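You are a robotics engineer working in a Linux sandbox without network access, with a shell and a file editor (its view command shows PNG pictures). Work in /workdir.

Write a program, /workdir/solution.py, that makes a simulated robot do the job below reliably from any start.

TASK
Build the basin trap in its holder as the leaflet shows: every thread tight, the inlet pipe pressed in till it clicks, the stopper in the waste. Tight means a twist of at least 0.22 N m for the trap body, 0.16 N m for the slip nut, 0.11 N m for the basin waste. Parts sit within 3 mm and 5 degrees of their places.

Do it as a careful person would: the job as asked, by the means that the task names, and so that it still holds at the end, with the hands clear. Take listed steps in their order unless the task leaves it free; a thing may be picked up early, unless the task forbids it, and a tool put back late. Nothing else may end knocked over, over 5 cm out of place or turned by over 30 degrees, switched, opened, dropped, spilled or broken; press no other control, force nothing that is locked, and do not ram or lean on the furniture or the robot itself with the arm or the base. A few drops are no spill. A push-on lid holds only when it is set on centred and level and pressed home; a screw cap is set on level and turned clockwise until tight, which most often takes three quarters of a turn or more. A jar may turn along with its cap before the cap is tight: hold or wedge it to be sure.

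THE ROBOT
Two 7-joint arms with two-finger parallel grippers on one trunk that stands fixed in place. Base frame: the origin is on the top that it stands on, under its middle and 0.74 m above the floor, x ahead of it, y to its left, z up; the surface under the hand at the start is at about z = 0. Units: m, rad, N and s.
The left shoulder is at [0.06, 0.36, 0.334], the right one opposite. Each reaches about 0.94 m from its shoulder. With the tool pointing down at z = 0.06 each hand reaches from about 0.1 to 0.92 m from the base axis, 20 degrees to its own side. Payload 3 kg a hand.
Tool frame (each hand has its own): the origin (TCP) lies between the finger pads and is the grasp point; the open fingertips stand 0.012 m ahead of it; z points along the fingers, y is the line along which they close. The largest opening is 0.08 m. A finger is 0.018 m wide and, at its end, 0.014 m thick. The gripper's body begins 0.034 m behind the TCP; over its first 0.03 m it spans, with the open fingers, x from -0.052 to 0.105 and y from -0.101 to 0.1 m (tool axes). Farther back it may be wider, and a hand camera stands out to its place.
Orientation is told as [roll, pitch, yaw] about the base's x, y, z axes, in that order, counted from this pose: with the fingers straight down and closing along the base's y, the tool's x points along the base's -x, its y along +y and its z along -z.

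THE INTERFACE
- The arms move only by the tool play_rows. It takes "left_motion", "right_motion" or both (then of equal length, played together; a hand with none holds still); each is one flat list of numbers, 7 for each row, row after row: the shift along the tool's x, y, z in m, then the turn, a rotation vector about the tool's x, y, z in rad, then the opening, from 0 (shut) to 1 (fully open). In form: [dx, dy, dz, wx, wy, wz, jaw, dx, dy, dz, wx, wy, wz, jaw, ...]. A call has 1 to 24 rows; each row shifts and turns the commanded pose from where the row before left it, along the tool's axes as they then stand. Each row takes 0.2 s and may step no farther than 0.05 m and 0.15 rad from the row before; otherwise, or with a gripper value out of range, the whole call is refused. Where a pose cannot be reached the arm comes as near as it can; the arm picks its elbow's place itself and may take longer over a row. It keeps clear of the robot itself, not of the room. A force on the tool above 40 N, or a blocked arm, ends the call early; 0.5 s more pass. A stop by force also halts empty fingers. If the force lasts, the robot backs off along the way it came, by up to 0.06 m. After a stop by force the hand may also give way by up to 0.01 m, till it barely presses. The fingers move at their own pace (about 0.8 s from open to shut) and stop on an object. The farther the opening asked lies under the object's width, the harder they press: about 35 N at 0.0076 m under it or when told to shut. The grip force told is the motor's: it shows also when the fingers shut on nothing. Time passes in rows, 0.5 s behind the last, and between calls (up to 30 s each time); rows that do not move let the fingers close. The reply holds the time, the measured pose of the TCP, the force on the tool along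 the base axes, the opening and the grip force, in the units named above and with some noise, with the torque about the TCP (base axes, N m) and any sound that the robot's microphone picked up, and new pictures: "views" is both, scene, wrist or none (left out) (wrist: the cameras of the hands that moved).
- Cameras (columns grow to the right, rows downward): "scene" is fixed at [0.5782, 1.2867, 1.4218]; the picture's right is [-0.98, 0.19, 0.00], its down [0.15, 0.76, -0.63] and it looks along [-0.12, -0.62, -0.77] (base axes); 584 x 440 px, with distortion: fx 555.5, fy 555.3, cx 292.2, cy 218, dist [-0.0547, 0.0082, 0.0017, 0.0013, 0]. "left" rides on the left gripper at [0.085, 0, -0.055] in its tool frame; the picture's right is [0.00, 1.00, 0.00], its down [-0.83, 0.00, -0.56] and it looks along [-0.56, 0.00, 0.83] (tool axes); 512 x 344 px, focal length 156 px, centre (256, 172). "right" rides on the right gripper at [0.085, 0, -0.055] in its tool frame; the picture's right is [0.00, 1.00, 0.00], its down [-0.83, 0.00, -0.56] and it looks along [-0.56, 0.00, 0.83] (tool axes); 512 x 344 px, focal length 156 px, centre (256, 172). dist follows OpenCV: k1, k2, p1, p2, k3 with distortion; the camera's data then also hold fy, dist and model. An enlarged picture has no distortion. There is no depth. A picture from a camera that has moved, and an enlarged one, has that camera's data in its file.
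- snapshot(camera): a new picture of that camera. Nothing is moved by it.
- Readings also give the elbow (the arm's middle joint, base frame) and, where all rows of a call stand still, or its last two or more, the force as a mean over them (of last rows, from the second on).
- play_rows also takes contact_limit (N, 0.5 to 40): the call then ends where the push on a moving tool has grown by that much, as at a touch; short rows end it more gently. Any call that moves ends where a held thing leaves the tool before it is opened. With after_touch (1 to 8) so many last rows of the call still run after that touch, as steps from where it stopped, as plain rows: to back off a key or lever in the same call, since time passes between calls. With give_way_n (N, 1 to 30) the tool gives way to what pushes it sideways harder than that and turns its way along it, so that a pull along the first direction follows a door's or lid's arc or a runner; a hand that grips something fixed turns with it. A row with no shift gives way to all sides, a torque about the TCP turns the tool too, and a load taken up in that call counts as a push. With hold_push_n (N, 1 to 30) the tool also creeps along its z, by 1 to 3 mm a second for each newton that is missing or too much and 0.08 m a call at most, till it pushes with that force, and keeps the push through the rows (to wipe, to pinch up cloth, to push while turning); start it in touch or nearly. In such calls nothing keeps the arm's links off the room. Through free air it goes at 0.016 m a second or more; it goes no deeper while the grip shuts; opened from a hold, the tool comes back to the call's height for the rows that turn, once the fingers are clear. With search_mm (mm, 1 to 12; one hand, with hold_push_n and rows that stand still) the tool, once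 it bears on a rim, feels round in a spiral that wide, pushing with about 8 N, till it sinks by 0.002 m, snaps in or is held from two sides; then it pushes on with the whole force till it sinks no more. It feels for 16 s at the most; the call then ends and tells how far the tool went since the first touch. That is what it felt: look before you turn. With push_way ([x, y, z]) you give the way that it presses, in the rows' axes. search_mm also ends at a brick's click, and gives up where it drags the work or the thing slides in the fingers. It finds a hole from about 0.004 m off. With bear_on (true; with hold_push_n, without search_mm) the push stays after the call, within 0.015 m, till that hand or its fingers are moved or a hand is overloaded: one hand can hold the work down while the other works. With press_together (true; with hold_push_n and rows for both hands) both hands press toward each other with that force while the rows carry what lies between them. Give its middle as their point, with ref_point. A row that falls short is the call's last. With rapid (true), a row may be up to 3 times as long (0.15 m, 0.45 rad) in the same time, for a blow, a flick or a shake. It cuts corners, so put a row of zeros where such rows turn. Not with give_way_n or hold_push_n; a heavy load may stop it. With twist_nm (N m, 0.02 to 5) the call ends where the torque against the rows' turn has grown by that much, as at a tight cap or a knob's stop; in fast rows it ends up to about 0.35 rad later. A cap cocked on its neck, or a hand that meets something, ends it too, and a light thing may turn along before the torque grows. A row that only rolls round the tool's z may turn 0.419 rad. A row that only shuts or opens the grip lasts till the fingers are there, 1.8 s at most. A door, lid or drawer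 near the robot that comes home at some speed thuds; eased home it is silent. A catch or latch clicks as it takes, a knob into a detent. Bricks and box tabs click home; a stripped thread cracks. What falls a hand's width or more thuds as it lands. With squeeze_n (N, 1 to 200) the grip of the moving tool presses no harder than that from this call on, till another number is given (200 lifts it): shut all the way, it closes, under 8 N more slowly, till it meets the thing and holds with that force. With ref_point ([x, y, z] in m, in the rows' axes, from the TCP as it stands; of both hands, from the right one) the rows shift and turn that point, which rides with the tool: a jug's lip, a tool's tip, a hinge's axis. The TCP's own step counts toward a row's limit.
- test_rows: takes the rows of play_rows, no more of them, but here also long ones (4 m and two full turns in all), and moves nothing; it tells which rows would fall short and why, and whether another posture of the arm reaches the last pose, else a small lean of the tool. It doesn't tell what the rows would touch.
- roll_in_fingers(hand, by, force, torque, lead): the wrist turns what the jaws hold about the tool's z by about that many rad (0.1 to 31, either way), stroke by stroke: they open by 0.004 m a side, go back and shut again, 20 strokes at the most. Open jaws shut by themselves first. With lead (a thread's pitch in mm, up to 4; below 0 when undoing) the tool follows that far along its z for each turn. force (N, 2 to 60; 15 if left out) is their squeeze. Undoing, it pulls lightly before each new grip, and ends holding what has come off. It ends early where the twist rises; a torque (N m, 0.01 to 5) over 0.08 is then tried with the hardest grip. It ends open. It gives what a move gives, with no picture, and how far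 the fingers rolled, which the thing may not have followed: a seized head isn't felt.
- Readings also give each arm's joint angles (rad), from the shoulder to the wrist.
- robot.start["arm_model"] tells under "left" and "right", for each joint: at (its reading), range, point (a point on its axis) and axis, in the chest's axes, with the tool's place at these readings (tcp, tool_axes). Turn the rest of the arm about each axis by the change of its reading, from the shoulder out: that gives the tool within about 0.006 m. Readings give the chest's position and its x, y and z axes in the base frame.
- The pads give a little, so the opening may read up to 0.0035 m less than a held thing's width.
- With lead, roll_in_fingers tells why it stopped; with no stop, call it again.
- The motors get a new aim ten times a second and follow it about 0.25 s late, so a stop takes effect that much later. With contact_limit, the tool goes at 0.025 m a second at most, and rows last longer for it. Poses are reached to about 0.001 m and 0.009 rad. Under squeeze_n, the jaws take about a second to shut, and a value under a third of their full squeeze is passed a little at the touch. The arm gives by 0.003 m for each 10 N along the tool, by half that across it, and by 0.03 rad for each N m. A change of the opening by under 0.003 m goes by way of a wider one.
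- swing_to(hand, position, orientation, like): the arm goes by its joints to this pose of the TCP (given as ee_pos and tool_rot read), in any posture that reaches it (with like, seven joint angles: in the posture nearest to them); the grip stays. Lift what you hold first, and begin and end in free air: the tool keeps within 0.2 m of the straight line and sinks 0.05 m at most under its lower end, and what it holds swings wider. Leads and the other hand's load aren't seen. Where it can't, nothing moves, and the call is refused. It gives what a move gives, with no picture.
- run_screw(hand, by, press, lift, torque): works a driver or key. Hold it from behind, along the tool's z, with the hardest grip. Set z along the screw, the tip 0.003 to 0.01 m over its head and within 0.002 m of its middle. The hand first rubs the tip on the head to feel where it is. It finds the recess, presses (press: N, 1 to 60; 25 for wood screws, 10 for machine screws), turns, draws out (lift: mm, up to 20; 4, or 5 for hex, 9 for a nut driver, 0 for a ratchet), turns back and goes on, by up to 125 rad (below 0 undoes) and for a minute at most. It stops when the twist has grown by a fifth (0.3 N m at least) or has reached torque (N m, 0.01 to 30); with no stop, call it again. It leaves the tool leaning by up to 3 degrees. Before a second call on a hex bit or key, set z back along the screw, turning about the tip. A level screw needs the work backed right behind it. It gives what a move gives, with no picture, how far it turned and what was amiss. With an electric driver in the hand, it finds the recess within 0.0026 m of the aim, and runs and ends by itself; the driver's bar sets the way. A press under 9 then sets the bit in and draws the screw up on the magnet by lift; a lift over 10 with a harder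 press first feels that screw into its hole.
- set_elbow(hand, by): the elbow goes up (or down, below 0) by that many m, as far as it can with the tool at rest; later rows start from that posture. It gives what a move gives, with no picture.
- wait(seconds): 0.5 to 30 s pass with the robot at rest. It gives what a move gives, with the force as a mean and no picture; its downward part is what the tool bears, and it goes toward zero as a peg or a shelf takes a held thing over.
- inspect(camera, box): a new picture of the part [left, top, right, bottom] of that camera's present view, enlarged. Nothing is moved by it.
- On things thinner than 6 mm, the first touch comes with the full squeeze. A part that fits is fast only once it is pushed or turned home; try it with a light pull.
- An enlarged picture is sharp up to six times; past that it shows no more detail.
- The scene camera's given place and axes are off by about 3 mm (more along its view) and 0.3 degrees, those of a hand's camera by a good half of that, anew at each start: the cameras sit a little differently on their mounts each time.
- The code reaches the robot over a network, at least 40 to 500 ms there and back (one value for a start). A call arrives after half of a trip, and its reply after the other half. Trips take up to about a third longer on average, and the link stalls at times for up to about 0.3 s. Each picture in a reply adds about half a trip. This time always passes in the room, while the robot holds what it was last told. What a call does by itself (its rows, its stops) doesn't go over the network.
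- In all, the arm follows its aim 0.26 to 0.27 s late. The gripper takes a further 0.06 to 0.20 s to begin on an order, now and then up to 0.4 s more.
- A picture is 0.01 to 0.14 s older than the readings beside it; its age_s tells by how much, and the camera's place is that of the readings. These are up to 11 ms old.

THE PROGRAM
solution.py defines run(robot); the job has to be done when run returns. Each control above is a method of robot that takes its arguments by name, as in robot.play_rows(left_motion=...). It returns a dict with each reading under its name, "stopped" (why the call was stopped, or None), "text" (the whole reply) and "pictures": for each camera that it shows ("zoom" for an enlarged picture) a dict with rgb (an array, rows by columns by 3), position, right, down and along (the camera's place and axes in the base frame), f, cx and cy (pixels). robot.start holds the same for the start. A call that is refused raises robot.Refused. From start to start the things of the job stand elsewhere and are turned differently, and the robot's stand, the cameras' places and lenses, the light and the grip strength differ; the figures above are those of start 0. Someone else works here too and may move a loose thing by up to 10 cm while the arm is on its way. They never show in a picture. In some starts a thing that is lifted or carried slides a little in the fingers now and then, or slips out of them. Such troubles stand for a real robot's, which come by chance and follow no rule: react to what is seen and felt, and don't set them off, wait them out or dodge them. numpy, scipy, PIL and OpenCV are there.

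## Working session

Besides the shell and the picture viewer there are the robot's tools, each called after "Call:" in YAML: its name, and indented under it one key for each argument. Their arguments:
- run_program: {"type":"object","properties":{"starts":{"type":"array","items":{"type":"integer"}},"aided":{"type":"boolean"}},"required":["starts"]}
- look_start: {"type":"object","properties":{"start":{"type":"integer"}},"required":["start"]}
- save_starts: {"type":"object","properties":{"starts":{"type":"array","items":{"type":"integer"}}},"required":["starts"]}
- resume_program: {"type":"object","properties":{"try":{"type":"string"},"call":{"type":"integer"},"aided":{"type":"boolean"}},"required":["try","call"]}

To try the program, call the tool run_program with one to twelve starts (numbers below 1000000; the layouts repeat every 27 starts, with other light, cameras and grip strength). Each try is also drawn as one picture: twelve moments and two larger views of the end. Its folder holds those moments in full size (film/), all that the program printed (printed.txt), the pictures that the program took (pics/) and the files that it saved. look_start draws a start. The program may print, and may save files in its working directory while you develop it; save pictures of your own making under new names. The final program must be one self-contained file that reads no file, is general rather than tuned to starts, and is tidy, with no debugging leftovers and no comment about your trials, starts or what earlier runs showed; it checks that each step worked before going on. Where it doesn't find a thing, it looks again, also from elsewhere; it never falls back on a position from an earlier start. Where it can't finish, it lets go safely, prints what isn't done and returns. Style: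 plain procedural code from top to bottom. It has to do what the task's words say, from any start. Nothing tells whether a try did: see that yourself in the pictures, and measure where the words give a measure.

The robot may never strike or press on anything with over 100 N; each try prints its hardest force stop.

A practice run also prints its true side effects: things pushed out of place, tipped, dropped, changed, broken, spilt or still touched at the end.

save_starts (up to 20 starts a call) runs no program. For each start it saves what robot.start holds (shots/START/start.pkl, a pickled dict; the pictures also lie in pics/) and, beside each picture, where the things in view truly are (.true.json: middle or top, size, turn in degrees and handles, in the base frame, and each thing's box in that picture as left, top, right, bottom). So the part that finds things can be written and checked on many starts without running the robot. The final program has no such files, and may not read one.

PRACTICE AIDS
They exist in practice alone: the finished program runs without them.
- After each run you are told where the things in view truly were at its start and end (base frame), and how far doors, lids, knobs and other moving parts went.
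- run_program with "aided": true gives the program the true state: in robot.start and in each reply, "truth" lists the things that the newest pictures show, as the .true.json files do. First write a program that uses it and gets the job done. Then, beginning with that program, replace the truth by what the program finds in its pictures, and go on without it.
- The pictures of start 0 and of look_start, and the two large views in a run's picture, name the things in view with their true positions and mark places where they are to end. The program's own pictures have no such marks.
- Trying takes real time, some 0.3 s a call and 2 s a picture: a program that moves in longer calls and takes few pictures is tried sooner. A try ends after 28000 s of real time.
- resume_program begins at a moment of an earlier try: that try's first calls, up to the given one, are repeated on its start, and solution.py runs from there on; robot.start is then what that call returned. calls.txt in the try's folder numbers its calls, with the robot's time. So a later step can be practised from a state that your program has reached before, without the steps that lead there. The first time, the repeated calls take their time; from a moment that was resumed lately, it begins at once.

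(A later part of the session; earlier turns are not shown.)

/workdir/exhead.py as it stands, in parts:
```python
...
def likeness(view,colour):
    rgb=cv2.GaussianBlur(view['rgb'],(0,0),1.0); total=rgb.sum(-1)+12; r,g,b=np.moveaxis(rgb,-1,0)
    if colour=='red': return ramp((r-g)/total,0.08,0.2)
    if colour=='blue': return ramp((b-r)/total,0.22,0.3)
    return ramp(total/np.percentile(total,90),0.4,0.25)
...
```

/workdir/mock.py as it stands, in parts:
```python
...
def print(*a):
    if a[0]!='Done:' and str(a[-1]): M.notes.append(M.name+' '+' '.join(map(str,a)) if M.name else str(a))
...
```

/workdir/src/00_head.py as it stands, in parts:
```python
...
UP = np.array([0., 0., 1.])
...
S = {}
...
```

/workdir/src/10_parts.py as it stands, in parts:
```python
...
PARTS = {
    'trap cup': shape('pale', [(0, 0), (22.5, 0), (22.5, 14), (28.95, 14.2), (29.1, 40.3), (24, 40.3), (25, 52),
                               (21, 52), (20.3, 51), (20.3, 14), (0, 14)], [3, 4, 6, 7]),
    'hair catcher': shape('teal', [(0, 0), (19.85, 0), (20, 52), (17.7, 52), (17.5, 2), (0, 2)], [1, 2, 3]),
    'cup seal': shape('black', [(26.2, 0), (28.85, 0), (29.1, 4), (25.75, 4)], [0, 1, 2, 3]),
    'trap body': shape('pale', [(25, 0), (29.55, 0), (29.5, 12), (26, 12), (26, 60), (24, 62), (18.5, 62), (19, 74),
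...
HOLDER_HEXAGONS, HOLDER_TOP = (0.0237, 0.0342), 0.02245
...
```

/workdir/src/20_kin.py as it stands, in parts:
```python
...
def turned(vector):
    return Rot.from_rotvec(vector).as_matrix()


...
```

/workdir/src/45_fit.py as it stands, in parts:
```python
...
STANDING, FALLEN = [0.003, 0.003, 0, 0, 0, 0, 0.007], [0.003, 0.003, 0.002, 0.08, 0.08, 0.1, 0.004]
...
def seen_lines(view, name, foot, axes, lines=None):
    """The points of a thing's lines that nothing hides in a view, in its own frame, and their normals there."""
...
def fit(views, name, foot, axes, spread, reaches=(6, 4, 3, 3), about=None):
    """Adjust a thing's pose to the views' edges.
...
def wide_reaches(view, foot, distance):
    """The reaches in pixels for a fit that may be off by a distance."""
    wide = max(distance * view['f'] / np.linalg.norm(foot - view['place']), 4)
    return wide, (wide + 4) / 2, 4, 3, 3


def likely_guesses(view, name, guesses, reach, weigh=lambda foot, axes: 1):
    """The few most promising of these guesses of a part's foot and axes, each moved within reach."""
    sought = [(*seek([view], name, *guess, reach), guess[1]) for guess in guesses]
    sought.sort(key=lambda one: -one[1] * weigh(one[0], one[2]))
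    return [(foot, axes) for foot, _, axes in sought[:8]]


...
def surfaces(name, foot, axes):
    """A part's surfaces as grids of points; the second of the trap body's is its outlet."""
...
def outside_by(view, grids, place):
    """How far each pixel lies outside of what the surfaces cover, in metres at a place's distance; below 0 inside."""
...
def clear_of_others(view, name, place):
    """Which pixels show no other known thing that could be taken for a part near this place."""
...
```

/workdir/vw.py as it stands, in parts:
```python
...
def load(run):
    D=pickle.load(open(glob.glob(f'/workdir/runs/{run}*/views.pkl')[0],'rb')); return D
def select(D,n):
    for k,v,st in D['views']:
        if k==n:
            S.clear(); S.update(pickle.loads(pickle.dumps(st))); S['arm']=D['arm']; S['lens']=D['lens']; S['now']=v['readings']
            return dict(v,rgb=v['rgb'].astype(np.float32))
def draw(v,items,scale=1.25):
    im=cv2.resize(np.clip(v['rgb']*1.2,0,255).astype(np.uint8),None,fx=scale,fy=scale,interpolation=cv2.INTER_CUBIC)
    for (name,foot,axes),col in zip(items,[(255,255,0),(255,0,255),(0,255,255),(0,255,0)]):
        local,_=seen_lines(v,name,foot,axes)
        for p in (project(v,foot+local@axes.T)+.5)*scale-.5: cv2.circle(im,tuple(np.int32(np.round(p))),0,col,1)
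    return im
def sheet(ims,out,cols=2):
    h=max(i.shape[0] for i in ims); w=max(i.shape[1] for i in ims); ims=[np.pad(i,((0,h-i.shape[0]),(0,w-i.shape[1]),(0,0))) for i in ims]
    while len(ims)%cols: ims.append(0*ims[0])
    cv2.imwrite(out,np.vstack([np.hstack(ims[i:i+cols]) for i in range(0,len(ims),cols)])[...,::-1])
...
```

```bash
cd /workdir; cat src/47_find.py; cat src/40_see.py
```

```text
# ---------------------------------------------------------------- finding things on the table

MAP_CORNER, MAP_STEP, MAP_SIZE = np.array([-0.15, -0.6]), 0.0015, (800, 1000)


def map_points(every):
    x, y = np.meshgrid(np.arange(0, MAP_SIZE[0], every), np.arange(0, MAP_SIZE[1], every))
    return np.dstack([np.dstack([x, y]) * MAP_STEP + MAP_CORNER, 0 * x])


def table_map(views):
    """Views from one place, the widest first, laid out on the table's plane."""
    points, eye = map_points(1), camera(views[0])[0]
    rgb, seen = np.zeros(points.shape, np.float32), np.zeros(points.shape[:2], bool)
    for view in views:
        pixels = project(view, points)
        inside = in_picture(view, pixels)
        rgb[inside], seen = sample(view['rgb'], pixels[inside]), seen | inside
    coarse = map_points(4)
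    hidden = hidden_by_robot(views[0], coarse.reshape(-1, 3)).reshape(coarse.shape[:2])
    seen &= cv2.resize(hidden.astype(np.float32), MAP_SIZE) < 0.5
    seen &= np.linalg.norm(points[..., :2] - eye[:2], axis=-1) < 2.2 * eye[2]
    near = rgb[seen & (np.linalg.norm(points[..., :2] - [0.3, 0.1], axis=-1) < 0.5)][::7]
    blueness = (near[:, 2] - near[:, 0]) / (near.sum(1) + 12)
    table = np.median(near[blueness >= np.percentile(blueness, 85) - 0.06], axis=0)
    balance = S['balance'].setdefault(views[0]['hand'], np.float32(TABLE_COLOUR / table))
    return dict(colour_classes(cv2.GaussianBlur(rgb, (0, 0), 0.6) * balance), eye=eye, seen=np.float32(seen),
                views=views)


def on_map(chart, layer, points):
    """A layer's values where the camera sees these points in space."""
    eye = chart['eye']
    scale = eye[2] / np.maximum(eye[2] - points[..., 2:], 1e-3)
    return sample(chart[layer], (eye[:2] + (points[..., :2] - eye[:2]) * scale - MAP_CORNER) / MAP_STEP)


def mask_solids(chart):
    """Mark as unseen what lies behind the leaflet or the trap, or beyond the table."""
    coarse, eye = map_points(4), chart['eye']
    hidden = np.zeros(coarse.shape[:2], bool)
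    for height in np.arange(0, min(LEAFLET_HEIGHT, eye[2]), 0.01):
        points = coarse + (eye - coarse) * height / eye[2]
        if 'leaflet' in S['solids']:
            planes = S['solids']['leaflet']
            hidden |= (points @ planes[:, :3].T - planes[:, 3]).max(-1) < 0.003
        if S['built'] and height < trap_top():
            hidden |= np.linalg.norm(points[..., :2] - S['holder'][:2], axis=-1) < 0.031
    if S['table'] is not None:
        hidden |= (coarse @ S['table'][:, :3].T - S['table'][:, 3]).max(-1) > 0
    chart['seen'] *= cv2.resize(hidden.astype(np.float32), MAP_SIZE) < 0.5


def placed(local, poses):
    """Points of a thing in the base frame, for rows of its x, y and yaw."""
    along = heading(poses[:, 2:3])
    return (poses[:, None] * [1, 1, 0] + local[:, :1] * along + local[:, 1:2] * np.cross(UP, along)
            + local[:, 2:] * UP)


def find_flat_thing(charts, colour, inside, outside, filling, yaws, coarse):
    """The x, y and yaw at which points inside a border have the colour and points outside it the table's."""
    def score(poses, spread):
        total = weight = filled = room = 0
        for chart in charts:
            inner, outer = placed(inside(spread), poses), placed(outside(spread), poses)
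            seen = on_map(chart, 'seen', inner) * on_map(chart, 'seen', outer)
            total = total + (seen * on_map(chart, colour, inner) * on_map(chart, 'table', outer)).sum(1)
            weight = weight + seen.sum(1)
            middle = placed(filling, poses)
            seen = on_map(chart, 'seen', middle)
            filled, room = filled + (seen * on_map(chart, colour, middle)).sum(1), room + seen.sum(1)
        return total / (weight + 0.2 * len(inside(spread))) * filled / (room + 1)

    spots = map_points(int(coarse / MAP_STEP)).reshape(-1, 3)
    spots = spots[np.max([on_map(chart, 'seen', spots) * on_map(chart, colour, spots) for chart in charts], 0) > 0.3]
    spots = spots[np.linalg.norm(spots, axis=1) < 0.85]
    if not len(spots):
        return np.zeros(3), 0.0
    scores = np.array([score(spots + yaw * UP, coarse) for yaw in yaws])
    turn, spot = np.unravel_index(scores.argmax(), scores.shape)
    best, steps = spots[spot] + yaws[turn] * UP, np.array([coarse, coarse, yaws[1] - yaws[0]])
    grid = np.mgrid[-4:5, -4:5, -4:5].reshape(3, -1).T / 4
    for share in (1.5, 0.7, 0.3):
        poses = best + grid * steps * share
        scores = score(poses, max(0.004, coarse * share / 3))
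        top = scores > 0.98 * scores.max()
        best = poses[top].mean(0) if top.any() else best
    return best, scores.max()


def find_slab(charts, colour, size):
    """The place of a rectangular slab."""
    side = np.linspace(-0.8, 0.8, 6)
    border = np.array([(s, e) for e in (-1, 1) for s in side] + [(e, s) for e in (-1, 1) for s in side])
    outward = np.pad(np.trunc(border), ((0, 0), (0, 1)))
    border = np.column_stack([border * size[:2], np.full(len(border), size[2] / 2)])
    return find_flat_thing(charts, colour, lambda spread: border - spread * outward,
                           lambda spread: border + (spread + 0.003) * outward, border * [0.5, 0.6, 2],
                           np.radians(np.arange(0, 180, 7.5)), 0.009)


def find_leaflet(charts):
    """The leaflet's faces as planes; its pose is that of the middle of its foot, with y to the back."""
    half, slope = LEAFLET_WIDTH / 2, unit(np.array([0, LEAFLET_LEAN, LEAFLET_HEIGHT]))
    across, rise = np.eye(3)[0], np.linspace(0.01, 0.16, 5)
    border = np.array([x * across for x in np.linspace(-0.9, 0.9, 10) * half]
                      + [e * half * across + r * slope for e in (-1, 1) for r in rise])
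    inward = np.array([slope] * 10 + [across] * 5 + [-across] * 5)
    outward = np.array([[0, -1, 0]] * 10 + [-across] * 5 + [across] * 5)
    filling = np.array([x * half * across + r * slope for x in (-.8, -.3, .3, .8) for r in (0.04, 0.12, 0.2)])
    shifted = np.array([0, -0.02, 0])
    place, score = find_flat_thing(charts, 'pale', lambda spread: border + spread * inward + shifted,
                                   lambda spread: border + spread * outward + shifted, filling + shifted,
                                   np.radians(np.arange(0, 360, 7.5)), 0.024)
    x = heading(place[2])
    y, foot = np.cross(UP, x), placed(shifted[None], place[None])[0, 0]
    front = slope[1] * UP - slope[2] * y
    return np.array([[*x, x @ foot + half], [*-x, half - x @ foot], [*y, y @ foot + LEAFLET_DEPTH],
                     [*UP, LEAFLET_HEIGHT], [*front, front @ foot]]), score


def find_table(charts):
    """The table's edges as outward normals and distances, the far one first; they are square with the holder."""
    across = heading(S['holder'][2] + np.pi / 2)
    away = across * np.sign(across @ S['solids']['leaflet'][2, :3])
    sides = heading(bearing(away) + np.arange(4) * np.pi / 2)
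    points = map_points(4)
    table = np.max([on_map(chart, 'seen', points) * on_map(chart, 'table', points) for chart in charts], 0) > 0.8
    table = cv2.morphologyEx(table.astype(np.uint8), cv2.MORPH_OPEN, np.ones((5, 5))) > 0
    return np.column_stack([sides, np.percentile(points[table] @ sides.T, 99.8, axis=0)])


def outline_score(chart, name, feet):
    """How well an upright part with its foot at these places matches its colour's outline, and how much is seen."""
    part, eye, corners = PARTS[name], chart['eye'], PARTS[name]['hull']
    around = heading(np.linspace(0, 2 * np.pi, 20, endpoint=False))[:, :2]
    scale = eye[2] / (eye[2] - feet[:, 2:] - corners[:, 1])
    reach = ((feet[:, :2] - eye[:2]) @ around.T)[..., None] + corners[:, 0]
    outermost = (reach * scale[:, None]).argmax(-1)
    scale = np.take_along_axis(scale, outermost, 1)[..., None]
    border = eye[:2] + (feet[:, None, :2] - eye[:2] + corners[outermost, :1] * around) * scale

    def layer(kind, outward):
        return sample(chart[kind], (border + outward * around - MAP_CORNER) / MAP_STEP)

    seen = layer('seen', 0.003) * layer('seen', -0.003)
    match = layer(part['colour'], -0.0022) * (1 - layer(part['colour'], 0.003))
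    return (seen * match).mean(1), seen.mean(1)


def rest_height(name, places):
    """How high the foot of a part lies at these places: seals rest on the ribs of their board."""
    if name not in SEALS or S['board'] is None:
        return np.zeros(len(places))
    along = heading(S['board'][2])[:2]
    local = (places[:, :2] - S['board'][:2]) @ np.array([along, [-along[1], along[0]]]).T
    return np.where((np.abs(local) < BOARD[:2]).all(1), RIB_TOP, 0.0)


def stands_level(name):
    """Whether a part stands upright on the table, or a seal on its rib."""
    thing = S['things'][name]
    return thing['axes'][2, 2] > 0.997 and abs(thing['foot'][2] - rest_height(name, thing['foot'][None])[0]) < 0.004


def outline_candidates(charts, name, count=4):
    """The few places where a part's outline fits best."""
    part, feet = PARTS[name], map_points(2)
    near = np.zeros(feet.shape[:2], np.float32)
    for chart in charts:
        size = int(2 * part['radius'] / MAP_STEP) | 1
        chart['near'] = cv2.blur(chart[part['colour']] * chart['seen'], (size, size))
        near = np.maximum(near, on_map(chart, 'near', feet + part['height'] / 2 * UP))
    likely = (near > (0.08 if name in SEALS else 0.25)) & (np.linalg.norm(feet, axis=-1) < 0.95)
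    if not likely.any():
        return []
    feet[likely, 2] = rest_height(name, feet[likely])
    match, weight = np.zeros_like(near), np.zeros_like(near)
    for chart in charts:
        one = np.zeros_like(near)
        one[likely], seen = outline_score(chart, name, feet[likely])
        match += (one + cv2.dilate(one, np.ones((3, 3)))) / 2
        weight[likely] += seen
    score, found = match * likely / np.maximum(weight + 0.1, 0.8), []
    while len(found) < count and score.max() > 0.15:
        best = np.unravel_index(score.argmax(), score.shape)
        found.append((feet[best].copy(), float(score[best])))
        score[np.linalg.norm(feet[..., :2] - feet[best][:2], axis=-1) < 0.03] = 0
    return found


def stray_patches(chart, name):
    """The middles of the few largest patches of a part's colour that no known thing accounts for."""
    part, points, eye, view = PARTS[name], map_points(2).reshape(-1, 3), chart['eye'], chart['views'][0]
    colour = on_map(chart, part['colour'], points) * (1 - on_map(chart, 'wood', points))
    points = points[colour * on_map(chart, 'seen', points) > 0.4]
    points = points[sample(np.float32(clear_of_others(view, name, eye * [1, 1, 0])), project(view, points)) > 0.9]
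    size, patches = np.hypot(part['radius'], part['height'] / 2) + 0.008, []
    while len(patches) < 4 and len(points) > 8:
        near = np.linalg.norm(points[::len(points) // 500 + 1, None] - points, axis=-1) < size
        middle = points[near[near.sum(1).argmax()]].mean(0)
        patches.append(middle + (eye - middle) * min(part['radius'], part['height'] / 2) / eye[2])
        points = points[np.linalg.norm(points - middle, axis=1) > size]
    return patches


def sharpest_views(charts, point):
    """Of each chart that sees a point, the view that shows it best."""
    return [max(chart['views'], key=lambda view: (in_picture(view, project(view, point), 30), view['f']))
            for chart in charts if on_map(chart, 'seen', point) > 0.5]


def find_parts(charts, names):
    """Give each of these parts the free place at which its outline and its edges fit best, if there is one."""
    found = []
    for name in names:
        for foot, score in outline_candidates(charts, name):
            views, fits = sharpest_views(charts, foot + PARTS[name]['height'] / 2 * UP), []
            for view in views:
                near = seek([view], name, foot, np.eye(3), (0.008, 0.008, 0))[0]
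                fits.append(fit([view], name, near, np.eye(3), [0.003, 0.003], (3, 3)))
            if fits:
                found.append((score + np.mean([one[3] for one in fits]), name, max(fits, key=lambda one: one[3])[0],
                              views))
    for score, name, foot, views in sorted(found, key=lambda one: -one[0]):
        taken = any(np.linalg.norm(thing['foot'][:2] - foot[:2]) < 0.03 for thing in S['things'].values())
        if score > 1.0 and name not in S['things'] and not taken:
            S['things'][name] = dict(foot=foot, axes=np.eye(3))
            if name == 'trap body':
                best_turn(views, name, outlet_lines, np.pi)

# ---------------------------------------------------------------- pictures

def view_of(hand, picture):
    """A picture with its camera's data and the places of the arms when it was taken."""
    return dict(hand=hand, place=np.array(picture['position']), rgb=np.array(picture['rgb'], np.float32),
                axes=np.array([picture['right'], picture['down'], picture['along']]).T, f=picture['f'],
                middle=np.array([picture['cx'], picture['cy']]) - 0.5, readings=S['now'])


def camera(view, error=None):
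    """The true place and axes of a view's camera, given how it sits on its mount."""
    error = S['mount error'][view['hand']] if error is None else error
    return view['place'] + view['axes'] @ error[:3], view['axes'] @ turned(error[3:])


def project(view, points, error=None):
    place, axes = camera(view, error)
    local = (points - place) @ axes
    return local[..., :2] / np.maximum(local[..., 2:], 1e-3) * view['f'] + view['middle']


def in_picture(view, pixels, border=1):
    return ((pixels > border) & (pixels < np.array(view['rgb'].shape[1::-1]) - 1 - border)).all(-1)


def sample(image, pixels):
    """The image's values at rows of places between pixels; zero outside."""
    flat = np.asarray(pixels, np.float32).reshape(-1, 2)
    padded = np.resize(flat, (len(flat) // 1024 + 1, 1024, 2))
    values = cv2.remap(image, padded, None, cv2.INTER_LINEAR).reshape(-1, *image.shape[2:])
    return values[:len(flat)].reshape(pixels.shape[:-1] + image.shape[2:])


def present_view(hand):
    """The wide view that the hand's camera has now, without a picture."""
    (tcp, axes), view = pose(hand), S['lens'][hand]
    return dict(view, place=tcp + axes @ view['place'], axes=axes @ view['axes'])


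def snapshot(hand):
    return view_of(hand, call('snapshot', camera=hand)['pictures'][hand])


def enlarge(hand, box):
    return view_of(hand, call('inspect', camera=hand, box=[int(v) for v in box])['pictures']['zoom'])


def close_up(hand, points):
    """An enlarged picture that shows all of the points."""
    view = present_view(hand)
    pixels, size = project(view, points), np.array(view['rgb'].shape[1::-1])
    half = size * np.clip((np.ptp(pixels, axis=0) / size).max(), 1 / 6, 1) / 2
    middle = np.clip((pixels.min(0) + pixels.max(0)) / 2, half, size - half)
    return enlarge(hand, [*(middle - half), *(middle + half)])


def cage(name, foot, axes, margin):
    """Points that enclose a part with a margin."""
    around = heading(np.linspace(0, 2 * np.pi, 12, endpoint=False)) * (PARTS[name]['radius'] + margin)
    return foot + np.vstack([around, around + PARTS[name]['height'] * UP]) @ axes.T


def hidden_by_robot(view, points, swell=0.004):
    """Which of the points lie behind the robot's arms, feet or mast as the view's camera sees them."""
    eye, readings = camera(view)[0], view['readings']
    balls = [robot_balls(hand, readings[hand + '_joint angles'], readings[hand + '_opening']) for hand in HANDS]
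    middles = np.vstack([STAND_BALLS[:, :3]] + [ball[0][0] for ball in balls]) - eye
    radii = np.concatenate([STAND_BALLS[:, 3]] + [ball[1] for ball in balls]) + swell
    keep = np.linalg.norm(middles, axis=1) > radii + 0.01
    rays = points - eye
    length = np.linalg.norm(rays, axis=1, keepdims=True)
    along = rays / length @ middles[keep].T
    nearest = np.clip(along, 0, length)
    return ((middles[keep] ** 2).sum(1) - 2 * nearest * along + nearest ** 2 < radii[keep] ** 2).any(1)


def ramp(value, low, high):
    return np.clip((value - low) / (high - low), 0, 1).astype(np.float32)


def colour_classes(rgb):
    """How much each pixel looks like each kind of thing, in a picture balanced on the table's colour."""
    total = rgb.sum(-1) + 12
    red, green, blue = np.moveaxis(rgb, -1, 0)
    blueness, greenness, light = (blue - red) / total, (2 * green - red - blue) / total, total / 234
    plain, lit = ramp(np.abs(greenness), 0.14, 0.08), ramp(light, 0.3, 0.5)
    table = ramp(blueness, 0.10, 0.16) * plain * ramp(light, 0.22, 0.36)
    groove = light / cv2.morphologyEx(light, cv2.MORPH_CLOSE, np.ones((9, 9)))
    grey = ramp(blueness, 0.16, 0.1) * ramp(blueness, -0.09, -0.04) * plain
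    return dict(
        table=table, pale=grey * lit,
        chrome=np.maximum(1 - table, ramp(light, 1.4, 1.8)) * ramp(blueness, -0.2, -0.12) * lit * plain,
        teal=ramp(greenness, 0.07, 0.14) * ramp(blueness, 0.05, 0.12),
        black=np.maximum(ramp(light, 0.7, 0.5) * grey, ramp(groove, 0.85, 0.6) * plain * ramp(blueness, 0.16, 0.1)),
        red=ramp(greenness, -0.07, -0.16) * ramp(blueness, -0.1, -0.2),
        blue=ramp(blueness, 0.22, 0.28) * ramp(greenness, 0.04, -0.02),
        wood=ramp(blueness, -0.03, -0.08) * ramp(greenness, -0.14, -0.08))
```

```bash
cd /workdir; cat harness.py; cat mk.sh; cat exp_drop.py; cat rep.sh; cat sub.py
```

```text
# ======== dev harness
import pickle, time, os, traceback, json
np.set_printoptions(suppress=True, precision=4, linewidth=220)
H = dict(n=0, log=open('log.txt', 'w'), truth={}, views=[], pics=0)
def log(*a):
    H['log'].write(' '.join(str(x) for x in a) + '\n'); H['log'].flush()
_call = call
def call(control, **k):
    t0 = time.process_time()
    if S['now']['time'] - H.setdefault('t0', S['now']['time']) > (1550 if H['t0'] < 5 else 600): raise RuntimeError('dev time guard')
    try:
        r = _call(control, **k)
    except Missing as e:
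        H['n'] += 1; r = S['now']; log(H['n'], 't=%.1f' % r['time'], control, 'SLIP', S['held'], r[S['hand'] + '_ee_pos'], r.get('heard')); raise
    except S['robot'].Refused as e:
        log(H['n'], control, 'REFUSED', e, k); raise
    H['n'] += 1
    hand = k.get('hand') or k.get('camera') or ('left' if 'left_motion' in k else 'right' if 'right_motion' in k else S['hand'])
    brief = {a: (round(v, 3) if isinstance(v, float) else v) for a, v in k.items() if a not in ('left_motion', 'right_motion', 'position', 'orientation', 'like', 'hand', 'camera', 'push_way')}
    m = k.get(hand + '_motion')
    extra = ''
    if m: m = np.reshape(m, (-1, 7)); extra = 'x%d d=%s w=%.2f jaw=%.3f' % (len(m), np.round(m[:, :3].sum(0) * 1000, 1), m[:, 5].sum(), m[-1, 6] * .08)
    if r.get('pictures'): H['pics'] += len(r['pictures']); extra += ' pic#%d' % H['pics']
    if 'left_ee_pos' in r:
        extra += ' -> %s op=%.4f F=%s' % (np.array(r[hand + '_ee_pos']), r[hand + '_opening'], r[hand + '_ft_force'])
    log(H['n'], 't=%.1f' % r.get('time', -1), control, hand[0], brief or '', extra, ('STOP ' + r['stopped']) if r.get('stopped') else '', ('HEARD %s' % r['heard']) if r.get('heard') else '', ('rolled %s' % r['fingers rolled']) if 'fingers rolled' in r else '')
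    if 'search_mm' in k or control == 'roll_in_fingers': log('   TEXT', ' | '.join(l for l in r['text'].split('\n') if not l.startswith(('left_', 'right_', 'chest', 'time')))[:400])
    for o in truth_items(r): H['truth'][o['name']] = o
    return r
def truth_items(r):
    t = r.get('truth') or []
    if isinstance(t, dict): t = t.get('things') or [o for v in t.values() for o in (v['things'] if isinstance(v, dict) else v)]
    return [o for o in t if isinstance(o, dict) and 'name' in o]
def true_foot(name):
    o = H['truth'].get(name)
    if not o or 'centre' not in o or 'foot_top_z' not in o: return None
    return np.array([*o['centre'][:2], o['foot_top_z'][0]]) - (name == 'trap body') * 0.0135 * heading(np.radians(o['yaw']))
def versus(name, foot):
    t = true_foot(name)
    return '' if t is None else 'err_mm=%s' % np.round((foot - t) * 1000, 1)
def traced(fname, after):
    f = globals()[fname]
    def g(*a, **k):
        r = f(*a, **k); after(r, *a, **k); return r
    globals()[fname] = g
def after_fit(r, views, name, foot, axes, spread, *a, **k):
    if len(spread) > 2 and not H.get('quiet'): log('   fit', name, 'q=%.2f' % r[3], 'foot', r[0], 'moved', np.round((r[0] - foot) * 1000, 1), 'tilt=%.3f' % np.hypot(*r[1][:2, 2]), versus(name, r[0]), np.round(r[2] * 1000, 1) if name == 'holder' else '')
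traced('fit', after_fit)
def quieted(fname):
    f = globals()[fname]
    def g(*a, **k):
        was = H.get('quiet'); H['quiet'] = True; r = f(*a, **k); H['quiet'] = was; return r
    globals()[fname] = g
quieted('fit_fallen'); quieted('fit_or_seek')
traced('fit_or_seek', lambda r, v, name, guesses, reach, spread, *a, **k: after_fit(r, [v], name, *guesses[0], spread))
_shift = shift
def shift(hand, offset, turn=(0, 0, 0), *a, **k):
    p, ax = pose(hand); r = _shift(hand, offset, turn, *a, **k); p2, ax2 = pose(hand)
    e, w = np.linalg.norm(p2 - p - offset), Rot.from_matrix(ax2 @ (turned(np.array(turn, float)) @ ax).T).magnitude()
    if not r['stopped'] and (e > 0.004 or w > 0.04): log('   SHORT %.4f %.3f' % (e, w), np.round(joints(hand), 2), ' | '.join(l for l in r['text'].split('\n') if not l.startswith(('left_', 'right_', 'chest', 'time')))[:300])
    return r
traced('fit_fallen', lambda r, v, name, *a: log('   fallen', name, 'q=%.2f' % r[2], 'mid', r[0] + r[1][:, 2] * PARTS[name]['height'] / 2, 'axis', np.round(r[1][:, 2], 2), 'TRUE', {k: v for k, v in H['truth'].get(name, {}).items() if k not in ('name', 'box')}))
traced('plan_set_down', lambda p, hand: log('   setdown', p['foot'], 'tilt=%.2f cost=%.2f' % (p['tilt'], p['cost']), 'angles', tool_angles(p['axes'])))
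traced('best_turn', lambda r, v, name, *a: log('   turn', name, 'q=%.2f' % r, 'yaw=%.1f' % np.degrees(bearing(S['things'][name]['axes'][:, 0])), 'true', H['truth'].get(name, {}).get('yaw')))
traced('ring_high_side', lambda r, *a: log('   ring', r and r[0], r and r[1]))
traced('measure_on_trap', lambda r, *a: log('   on_trap', a[1], r))
traced('plan_grasp', lambda p, name: log('   grasp', name, p['hand'], 'cost=%.2f' % p['cost'], 'angles', tool_angles(p['axes']), 'q', np.round(p['track'][0], 2)))
traced('find_parts', lambda r, c, names: [log('   found', n, S['things'][n]['foot'], versus(n, S['things'][n]['foot'])) if n in S['things'] else log('   NOT found', n, true_foot(n)) for n in names])
traced('find_furniture', lambda r, c: log('   furniture', r, S['holder'], S['board'], S['table'], S['balance']))
def keep_view(r, hand, points):
    H['views'].append((H['n'], dict(r, rgb=r['rgb'].astype(np.uint8), readings={k: v for k, v in r['readings'].items() if k not in ('pictures', 'text')}), dump()))
traced('close_up', keep_view)
def dump():
    import copy
    return copy.deepcopy({k: v for k, v in S.items() if k not in ('robot', 'now', 'lens', 'arm')})
def save(tag):
    pickle.dump(dict(dump(), lens=S['lens'], arm=S['arm'], n=H['n']), open('state_%d_%s.pkl' % (H['n'], tag.replace(' ', '_')), 'wb'))
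for _f in ('build_in', 'put_on', 'secure', 'tighten_waste'):
    def wrap_f(fname=_f, f=globals()[_f]):
        def g(*a):
            log('==', fname, *a); save(fname + '_' + (a[-1] if a else '')); return f(*a)
        globals()[fname] = g
    wrap_f()
def yaws():
    return {k.split()[-1]: H['truth'][k].get('yaw') for k in ('trap cup', 'trap body', 'slip nut', 'inlet pipe', 'basin waste') if k in H['truth']}
traced('close_up', lambda r, *a: 'trap body' in S['built'] and log('   yaws', yaws()))
def probe(hand):
    if not os.getcwd().endswith(tuple(open('/workdir/tmp/probe.txt').read().split())): return
    set_opening(hand, 0, squeeze_n=60); y0 = tool_angles(pose(hand)[1])[2]; out = []
    for i in range(12):
        r = _play(hand, [[0, 0, 0, 0, 0, 0.015 * (i > 0)]] + [[0] * 6] * 4)
        out.append('%.3f:%.2f' % (wrap(y0 - tool_angles(pose(hand)[1])[2]), r[hand + '_torque'][2]))
        if abs(r[hand + '_torque'][2]) > 0.6: break
    log('PROBE', ' '.join(out)); set_opening(hand, S['now'][hand + '_opening'] + 0.012)
_play = play
def play(hand, steps, **k):
    r = _play(hand, steps, **k)
    if 'twist_nm' in k and 'torque grew' in str(r['stopped']): log('PROBE at stop', r[hand + '_torque']); probe(hand)
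    return r
traced('roll', lambda r, hand, *a: 'torque asked' in str(r[1]) and probe(hand))
_print = print
def print(*a):
    log('PRINT', *a)
    if a[0] != 'Done:': _print('[%d]' % H['n'], *a)
_run = run
def run(robot):
    try:
        path = open('/workdir/tmp/resume.txt').read().strip()
        if os.path.exists('/workdir/tmp/exp.py'):
            for o in truth_items(robot.start): H['truth'][o['name']] = o
            exec(open('/workdir/tmp/exp.py').read(), globals()); experiment(robot, path)
        elif not path:
            for o in truth_items(robot.start): H['truth'][o['name']] = o
            _run(robot)
        else:
            S.clear(); S.update(pickle.load(open('/workdir/' + path, 'rb'))); H['n'] = S.pop('n'); S.update(robot=robot, now=robot.start); S.setdefault('fallen', set()); S.setdefault('ready', True)
            if 'left_ee_pos' not in robot.start: call('wait', seconds=0.5)
            if 'tighten_waste' in path: tighten_waste(); look_at_trap(S['hand'], 'basin waste')
            names = list(STEPS); tag = path.rsplit('/', 1)[1][:-4]
            first = max([i for i, n in enumerate(names) if tag.endswith(n.replace(' ', '_'))] or [10])
            for n in names[first:]: build_in(n); print('Done:', n)
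            rise_to(S['hand'], pose(S['hand'])[0][2] + 0.06)
    except Exception:
        log(traceback.format_exc()); _print(traceback.format_exc()[-600:])
    pickle.dump(dict(views=H['views'], arm=S['arm'], lens=S['lens']), open('views.pkl', 'wb'))
    _print('calls', H['n'], 'time', S['now']['time'])
#!/bin/bash
# mk.sh [state.pkl] -> dev solution ; mk.sh final -> plain solution
cd /workdir
if [ "$1" = final ]; then cat src/*.py > solution.py; else echo -n "$1" > tmp/resume.txt; cat src/*.py harness.py > solution.py; fi
python3 -c "import ast;ast.parse(open('solution.py').read())"
def throw(hand, lean, height):
    name = S['held']; spot = free_spots(held_pose(hand)['foot'] * [1, 1, 0])[0]
    axes = tool_axes(YAWS) @ turned([0, lean, 0])
    foot = spot + (foot_height(name, axes[0] @ S['hold'][1]) + height) * UP
    go_to_start(nearest_plan(plan_column(hand, foot - axes @ S['hold'][0], 0.0, axes, 0.08), 'throw'))
    set_opening(hand, 0.08); call('wait', seconds=1)
_put = put_on
def put_on(hand, name):
    if name in H['throw']:
        H['throw'].remove(name); R = H['R']; lean, height = R.uniform(1.0, 1.5), R.uniform(0.05, 0.09)
        log('== throw', name, lean, height); throw(hand, lean, height)
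        raise Missing('thrown ' + name)
    _put(hand, name)
_back = back_off
def back_off(name, missing):
    _back(name, missing); save('after_' + name)
def experiment(robot, path):
    H['R'] = R = np.random.default_rng(int(robot.start['left_ee_pos'][0] * 1e4))
    names = list(STEPS); H['throw'] = set(names[int(R.integers(2))::2]) if False else set(names[::2] if robot.start['left_ee_pos'][1] > THRESH else names[1::2])
    _run(robot)
#!/bin/bash
# rep.sh RUNPREFIX : notable lines of the logs
for d in /workdir/runs/$1*; do echo "=== $d"; grep -nE 'PRINT (Try|Stop|Lett)|SLIP|SHORT|REFUSED|NOT found|search_mm|crack|thud|Traceback|setdown|fallen|ring \[|force on the tool (exc|above)|blocked' $d/log.txt | cut -c1-${2:-170}; done
def sub(f,a,b):
    f='/workdir/src/'+f if '/' not in f else f
    s=open(f).read(); assert s.count(a)==1,(f,a,s.count(a)); open(f,'w').write(s.replace(a,b))
def between(f,a,b,new):
    f='/workdir/src/'+f if '/' not in f else f
    s=open(f).read(); i=s.index(a); j=s.index(b,i) if b else len(s); open(f,'w').write(s[:i]+new+s[j:])
```

```bash
cd /workdir; cp -r src tmp/src_048; nproc; cat > tmp/t1.py <<'E'
import sys,time; sys.argv=['x']
exec(open('/workdir/vw.py').read().split("if __name__")[0])
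D=load('052_start1019'); ims=[]
for n in (62,66,101,103):
    v=select(D,n); name='trap cup'; part=PARTS[name]; t=time.time()
    mid=np.append(S['holder'][:2],HOLDER_TOP+0.02)
    guesses=[]
    for tilt in np.arange(0.3,3.2,0.3):
        for yaw in np.linspace(0,2*np.pi,max(int(22*np.sin(tilt)),1),endpoint=False):
            axes=turned(yaw*UP)@turned([0,tilt,0]); guesses.append((mid-axes[:,2]*part['height']/2,axes))
    lg=likely_guesses(v,name,guesses,(0.02,0.02,0.012)); t1=time.time()-t
    fits=[fit([v],name,*g,FALLEN,wide_reaches(v,mid,0.0035)) for g in lg]
    fits=[fit([v],name,*g[:2],FALLEN,wide_reaches(v,mid,0.002)) for g in fits]
    for f in fits: print(n,'q=%.2f'%f[3],f[0]+f[1][:,2]*part['height']/2,f[1][:,2])
    print(len(guesses),t1,time.time()-t)
    b=max(fits,key=lambda f:f[3]); ims.append(draw(v,[(name,b[0],b[1])],1.0))
sheet(ims,'/workdir/tmp/a.png',2)
E
OMP_NUM_THREADS=1 python3 tmp/t1.py; for r in runs/05[12]_*; do grep -B3 -H 'PRINT Trying again: .*slip' $r/log.txt | cut -c1-190; done
```

```text
2
62 q=0.67 [0.3411 0.1474 0.0306] [ 0.6008  0.2497 -0.7594]
62 q=0.75 [0.3406 0.1452 0.0314] [ 0.6606 -0.0073 -0.7507]
62 q=0.66 [0.3401 0.1456 0.0297] [ 0.4392 -0.003  -0.8984]
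62 q=0.65 [0.338  0.1463 0.0316] [ 0.3793  0.2272 -0.8969]
62 q=0.62 [0.3473 0.1451 0.0296] [ 0.8266 -0.0131 -0.5626]
62 q=0.86 [0.3411 0.1483 0.0442] [ 0.8479  0.2467 -0.4692]
62 q=0.57 [0.3409 0.1464 0.0299] [ 0.6332 -0.2468 -0.7336]
62 q=0.52 [0.3415 0.1487 0.0409] [ 0.936   0.2466 -0.2511]
141 4.122447729110718 4.448218107223511
66 q=0.73 [0.3406 0.1466 0.0316] [ 0.6473  0.0076 -0.7622]
66 q=0.69 [0.34   0.1487 0.032 ] [ 0.591   0.3154 -0.7424]
66 q=0.64 [0.3399 0.1468 0.0307] [ 0.4867  0.0035 -0.8736]
66 q=0.58 [0.3387 0.1487 0.03  ] [ 0.0483  0.3247 -0.9446]
66 q=0.66 [0.3463 0.1469 0.0309] [ 0.8282  0.031  -0.5596]
66 q=0.65 [0.339  0.148  0.0309] [ 0.3817  0.2536 -0.8888]
66 q=0.54 [0.339  0.1483 0.0316] [ 0.4016  0.56   -0.7247]
66 q=0.53 [0.3426 0.1484 0.0402] [ 0.9277  0.2842 -0.2419]
141 3.666937828063965 3.9473230838775635
101 q=0.48 [0.352  0.1474 0.0457] [ 0.293  -0.1926 -0.9365]
101 q=0.38 [0.3391 0.1441 0.0445] [ 0.2021  0.0389 -0.9786]
101 q=0.45 [0.3517 0.148  0.0508] [ 0.6206  0.0784 -0.7802]
101 q=0.41 [0.3554 0.1552 0.0301] [-0.6767 -0.7052 -0.2119]
101 q=0.46 [0.3631 0.1553 0.0402] [-0.8325 -0.4554 -0.3156]
101 q=0.40 [0.3389 0.1423 0.0503] [ 0.3298  0.2836 -0.9005]
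101 q=0.38 [0.3412 0.1445 0.0545] [-0.3998 -0.1673 -0.9012]
101 q=0.43 [0.3398 0.1447 0.0467] [ 0.4109  0.0121 -0.9116]
141 3.7834506034851074 4.1019368171691895
103 q=0.43 [0.3442 0.1405 0.0412] [-0.0979  0.1638 -0.9816]
103 q=0.46 [0.3472 0.1403 0.0321] [ 0.1517  0.0223 -0.9882]
103 q=0.39 [0.3502 0.1526 0.045 ] [ 0.0874  0.6307 -0.7711]
103 q=0.43 [0.3461 0.1406 0.0553] [-0.4613  0.1659 -0.8716]
103 q=0.43 [0.3499 0.1515 0.0459] [-0.2828  0.3539 -0.8915]
103 q=0.44 [0.3464 0.1414 0.0308] [ 0.3894  0.0753 -0.918 ]
103 q=0.38 [0.3442 0.1419 0.0398] [-0.2231 -0.3336 -0.9159]
103 q=0.46 [0.351  0.1624 0.0377] [-0.1647  0.639  -0.7514]
141 4.071381330490112 4.386534214019775
runs/051_start1006/log.txt-459 t=968.8 swing_to r   -> [0.3028 0.022  0.2108] op=0.0131 F=[0.6, 0.4, -0.9]   
runs/051_start1006/log.txt-460 t=970.1 swing_to r   -> [0.2968 0.0627 0.2404] op=0.0061 F=[-1.4, 0.3, -0.6]  HEARD thud 
runs/051_start1006/log.txt-461 t=971.2 swing_to SLIP waste stopper [0.2976, 0.0628, 0.2408] None
runs/051_start1006/log.txt:PRINT Trying again: the waste stopper slipped from the fingers
runs/051_start1008/log.txt-105 t=161.3 swing_to l   -> [-0.3544  0.6696  0.3457] op=0.0643 F=[-1.0, 0.4, -0.7]   
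runs/051_start1008/log.txt-106 t=162.6 wait r {'seconds': 0.5}  -> [0.3065 0.3177 0.083 ] op=0.0266 F=[-0.3, 0.4, -0.2]   
runs/051_start1008/log.txt-107 t=164.8 swing_to SLIP cup seal [0.4334, 0.235, 0.2539] thud
runs/051_start1008/log.txt:PRINT Trying again: the cup seal slipped from the fingers
--
runs/051_start1008/log.txt-356 t=692.7 play_rows l  x3 d=[  0.4   0.8 -61. ] w=0.00 jaw=0.000 -> [ 0.1729 -0.1066  0.0961] op=0.0576 F=[-1.2, -0.1, -1.8]   
runs/051_start1008/log.txt-== put_on left basin waste
runs/051_start1008/log.txt-357 t=695.7 swing_to SLIP basin waste [0.3096, -0.0663, 0.2497] thud
runs/051_start1008/log.txt:PRINT Trying again: the basin waste slipped from the fingers
runs/051_start1009/log.txt-246 t=460.9 play_rows l  x3 d=[  0.2   1.1 -67.9] w=0.00 jaw=0.000 -> [ 0.1613 -0.0433  0.0839] op=0.0492 F=[0.3, -0.3, -0.7]   
runs/051_start1009/log.txt-== put_on left slip nut
runs/051_start1009/log.txt-247 t=463.6 swing_to SLIP slip nut [0.3295, -0.0147, 0.217] thud
runs/051_start1009/log.txt:PRINT Trying again: the slip nut slipped from the fingers
--
runs/051_start1009/log.txt-364 t=723.4 play_rows r  x3 d=[  0.1   1.1 -61.2] w=0.00 jaw=0.000 -> [0.4368 0.0826 0.0997] op=0.0574 F=[0.7, 0.6, -1.6]   
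runs/051_start1009/log.txt-== put_on right basin waste
runs/051_start1009/log.txt-365 t=726.0 swing_to SLIP basin waste [0.4928, 0.0834, 0.2924] thud
runs/051_start1009/log.txt:PRINT Trying again: the basin waste slipped from the fingers
runs/052_start1019/log.txt-   turn trap cup q=0.62 yaw=20.9 true -159.0
runs/052_start1019/log.txt-57 t=88.1 swing_to r   -> [0.3456 0.1485 0.0794] op=0.0573 F=[-0.1, -0.5, -0.2]   
runs/052_start1019/log.txt-58 t=89.4 wait r {'seconds': 0.5}  -> [0.3463 0.1497 0.0856] op=0.0000 F=[-0.8, -1.2, 11.9]   
runs/052_start1019/log.txt:PRINT Trying again: the trap cup slipped from the fingers
runs/052_start1021/log.txt-== put_on right basin waste
runs/052_start1021/log.txt-424 t=885.0 swing_to r   -> [0.1509 0.142  0.1335] op=0.0576 F=[0.5, 0.1, -1.9]   
runs/052_start1021/log.txt-425 t=887.7 swing_to SLIP basin waste [0.1874, 0.1509, 0.2225] thud
runs/052_start1021/log.txt:PRINT Trying again: the basin waste slipped from the fingers
```

View /workdir/tmp/a.png

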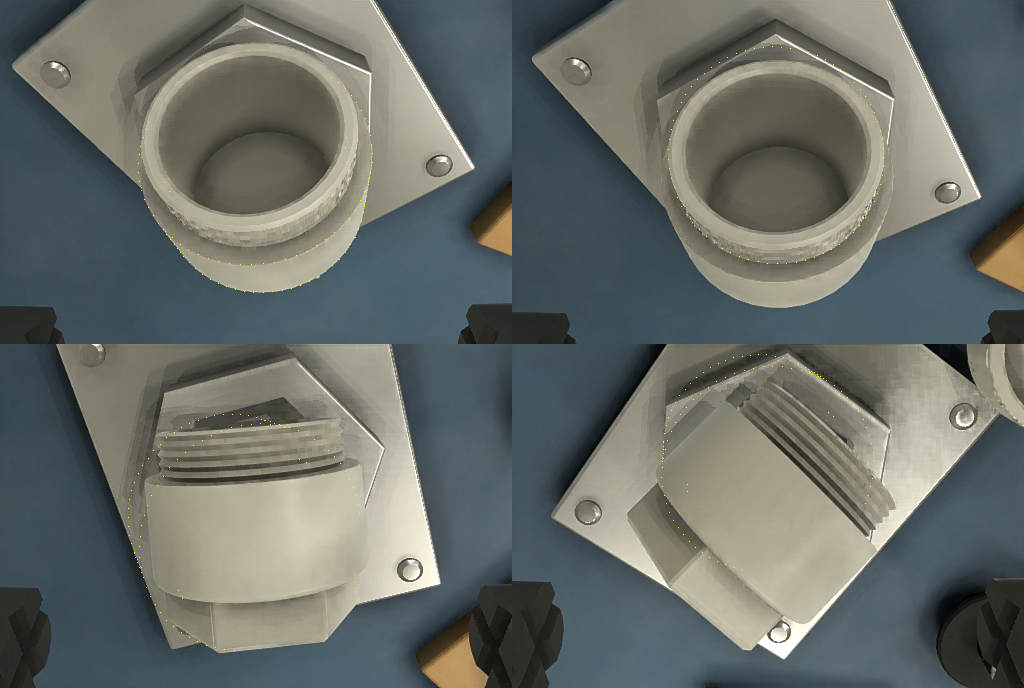

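```bash
cd /workdir; cat > tmp/t1.py <<'E'
import sys,time; sys.argv=['x']
exec(open('/workdir/vw.py').read().split("if __name__")[0])
D=load('052_start1019'); ims=[]
for n in (62,66,101,103):
    v=select(D,n); name='trap cup'; part=PARTS[name]; t=time.time()
    mid=np.append(S['holder'][:2],HOLDER_TOP+0.02)
    guesses=[]
    for tilt in np.arange(0.3,3.2,0.25):
        for yaw in np.linspace(0,2*np.pi,max(int(24*np.sin(tilt)),1),endpoint=False):
            axes=turned(yaw*UP)@turned([0,tilt,0]); guesses.append((mid-axes[:,2]*part['height']/2,axes))
    colour=likeness(v,name); clear=clear_of_others(v,name,mid)
    def contrast(foot,axes):
        d=outside_by(v,surfaces(name,foot,axes)[:1],mid)
        ins=np.abs(d+0.0028)<0.002; out=np.abs(d-0.0028)<0.002
        return np.clip(colour[ins].mean()-(colour*clear)[out].sum()/max(clear[out].sum(),0.3*out.sum(),1),0.01,1)
    def count(foot,axes): return len(seen_lines(v,name,foot,axes)[0])
    lg=likely_guesses(v,name,guesses,(0.015,0.015,0.012),lambda f,a:contrast(f,a)*count(f,a)**0.3); t1=time.time()-t
    fits=[fit([v],name,*g,FALLEN,wide_reaches(v,mid,0.0035)) for g in lg]
    fits=[fit([v],name,*g[:2],FALLEN,wide_reaches(v,mid,0.002)) for g in fits]
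    for f in fits: print(n,'q=%.2f c=%.2f N=%d'%(f[3],contrast(*f[:2]),count(*f[:2])),f[0]+f[1][:,2]*part['height']/2,f[1][:,2])
    print(len(guesses),t1,time.time()-t)
    b=max(fits,key=lambda f:f[3]*contrast(*f[:2])*count(*f[:2])**0.3); ims.append(draw(v,[(name,b[0],b[1])],1.0))
sheet(ims,'/workdir/tmp/a.png',2)
E
OMP_NUM_THREADS=1 python3 tmp/t1.py
```

```text
62 q=0.88 c=1.00 N=227 [0.3445 0.1493 0.0422] [-0.8474 -0.2479  0.4696]
62 q=0.51 c=0.98 N=204 [0.3349 0.149  0.035 ] [-0.4489 -0.2443  0.8596]
62 q=0.52 c=0.97 N=206 [0.3339 0.1457 0.0322] [-0.3181 -0.0703  0.9454]
62 q=0.45 c=1.00 N=226 [0.3357 0.1535 0.0317] [-0.2798 -0.4356  0.8555]
62 q=0.44 c=1.00 N=226 [0.3401 0.1506 0.0312] [-0.5794 -0.3779  0.7221]
62 q=0.54 c=0.95 N=210 [0.3328 0.1427 0.0333] [-0.2934  0.0727  0.9532]
62 q=0.60 c=0.91 N=216 [0.3381 0.1434 0.0323] [-0.4858  0.0598  0.872 ]
62 q=0.55 c=0.99 N=114 [0.3402 0.1484 0.0421] [ 0.9359  0.2399 -0.2581]
186 6.64961314201355 7.170806407928467
66 q=0.87 c=1.00 N=227 [0.3444 0.1491 0.0423] [-0.8479 -0.2479  0.4686]
66 q=0.43 c=1.00 N=216 [0.3372 0.1485 0.0316] [-0.5154 -0.2304  0.8254]
66 q=0.51 c=1.00 N=216 [0.3352 0.1449 0.0356] [-0.5889 -0.0965  0.8025]
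66 q=0.53 c=1.00 N=209 [0.334  0.1471 0.0327] [-0.3288 -0.1367  0.9344]
66 q=0.50 c=1.00 N=224 [0.3326 0.1429 0.0345] [-0.3122  0.0346  0.9494]
66 q=0.43 c=1.00 N=227 [0.3379 0.1529 0.0313] [-0.4777 -0.5039  0.7196]
66 q=0.47 c=0.99 N=226 [0.3366 0.1515 0.031 ] [-0.2977 -0.3758  0.8776]
66 q=0.65 c=1.00 N=110 [0.3469 0.1497 0.0379] [ 0.9102  0.2771 -0.3079]
186 6.699550151824951 7.256329774856567
101 q=0.70 c=0.98 N=240 [0.3502 0.1506 0.0431] [-0.7867 -0.5533 -0.2736]
101 q=0.44 c=1.00 N=95 [0.3381 0.1433 0.0421] [ 0.0785 -0.0075 -0.9969]
101 q=0.34 c=0.88 N=234 [0.3418 0.1468 0.0434] [-0.744  -0.6234  0.2405]
101 q=0.45 c=0.99 N=132 [0.3461 0.1472 0.0493] [0.7978 0.5222 0.3013]
101 q=0.35 c=1.00 N=230 [0.341  0.1416 0.0494] [-0.9525 -0.1064  0.2854]
101 q=0.46 c=1.00 N=126 [0.3422 0.1449 0.0393] [-0.4088 -0.3743 -0.8323]
101 q=0.36 c=0.92 N=232 [0.3425 0.1462 0.0436] [-0.8851 -0.3811  0.2671]
101 q=0.42 c=1.00 N=229 [0.338  0.1388 0.0461] [0.239  0.2087 0.9483]
186 6.787428379058838 7.250955581665039
103 q=0.40 c=0.97 N=238 [0.3525 0.1557 0.0334] [-0.921  -0.3889  0.0242]
103 q=0.54 c=1.00 N=115 [0.3456 0.1442 0.0451] [-0.2333 -0.2513 -0.9394]
103 q=0.48 c=1.00 N=117 [0.3483 0.1441 0.0315] [-0.0517 -0.3137 -0.9481]
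103 q=0.47 c=1.00 N=96 [0.346  0.1397 0.0388] [ 0.144   0.0461 -0.9885]
103 q=0.58 c=1.00 N=119 [0.3478 0.1488 0.047 ] [0.7998 0.5323 0.2774]
103 q=0.45 c=1.00 N=124 [0.3447 0.1445 0.0436] [-0.4277 -0.3578 -0.8301]
103 q=0.43 c=1.00 N=101 [0.3465 0.1427 0.0455] [-0.2796 -0.0452 -0.959 ]
103 q=0.39 c=1.00 N=232 [0.3463 0.1447 0.0413] [-0.5356 -0.7902  0.2978]
186 6.821230173110962 7.250946044921875
```

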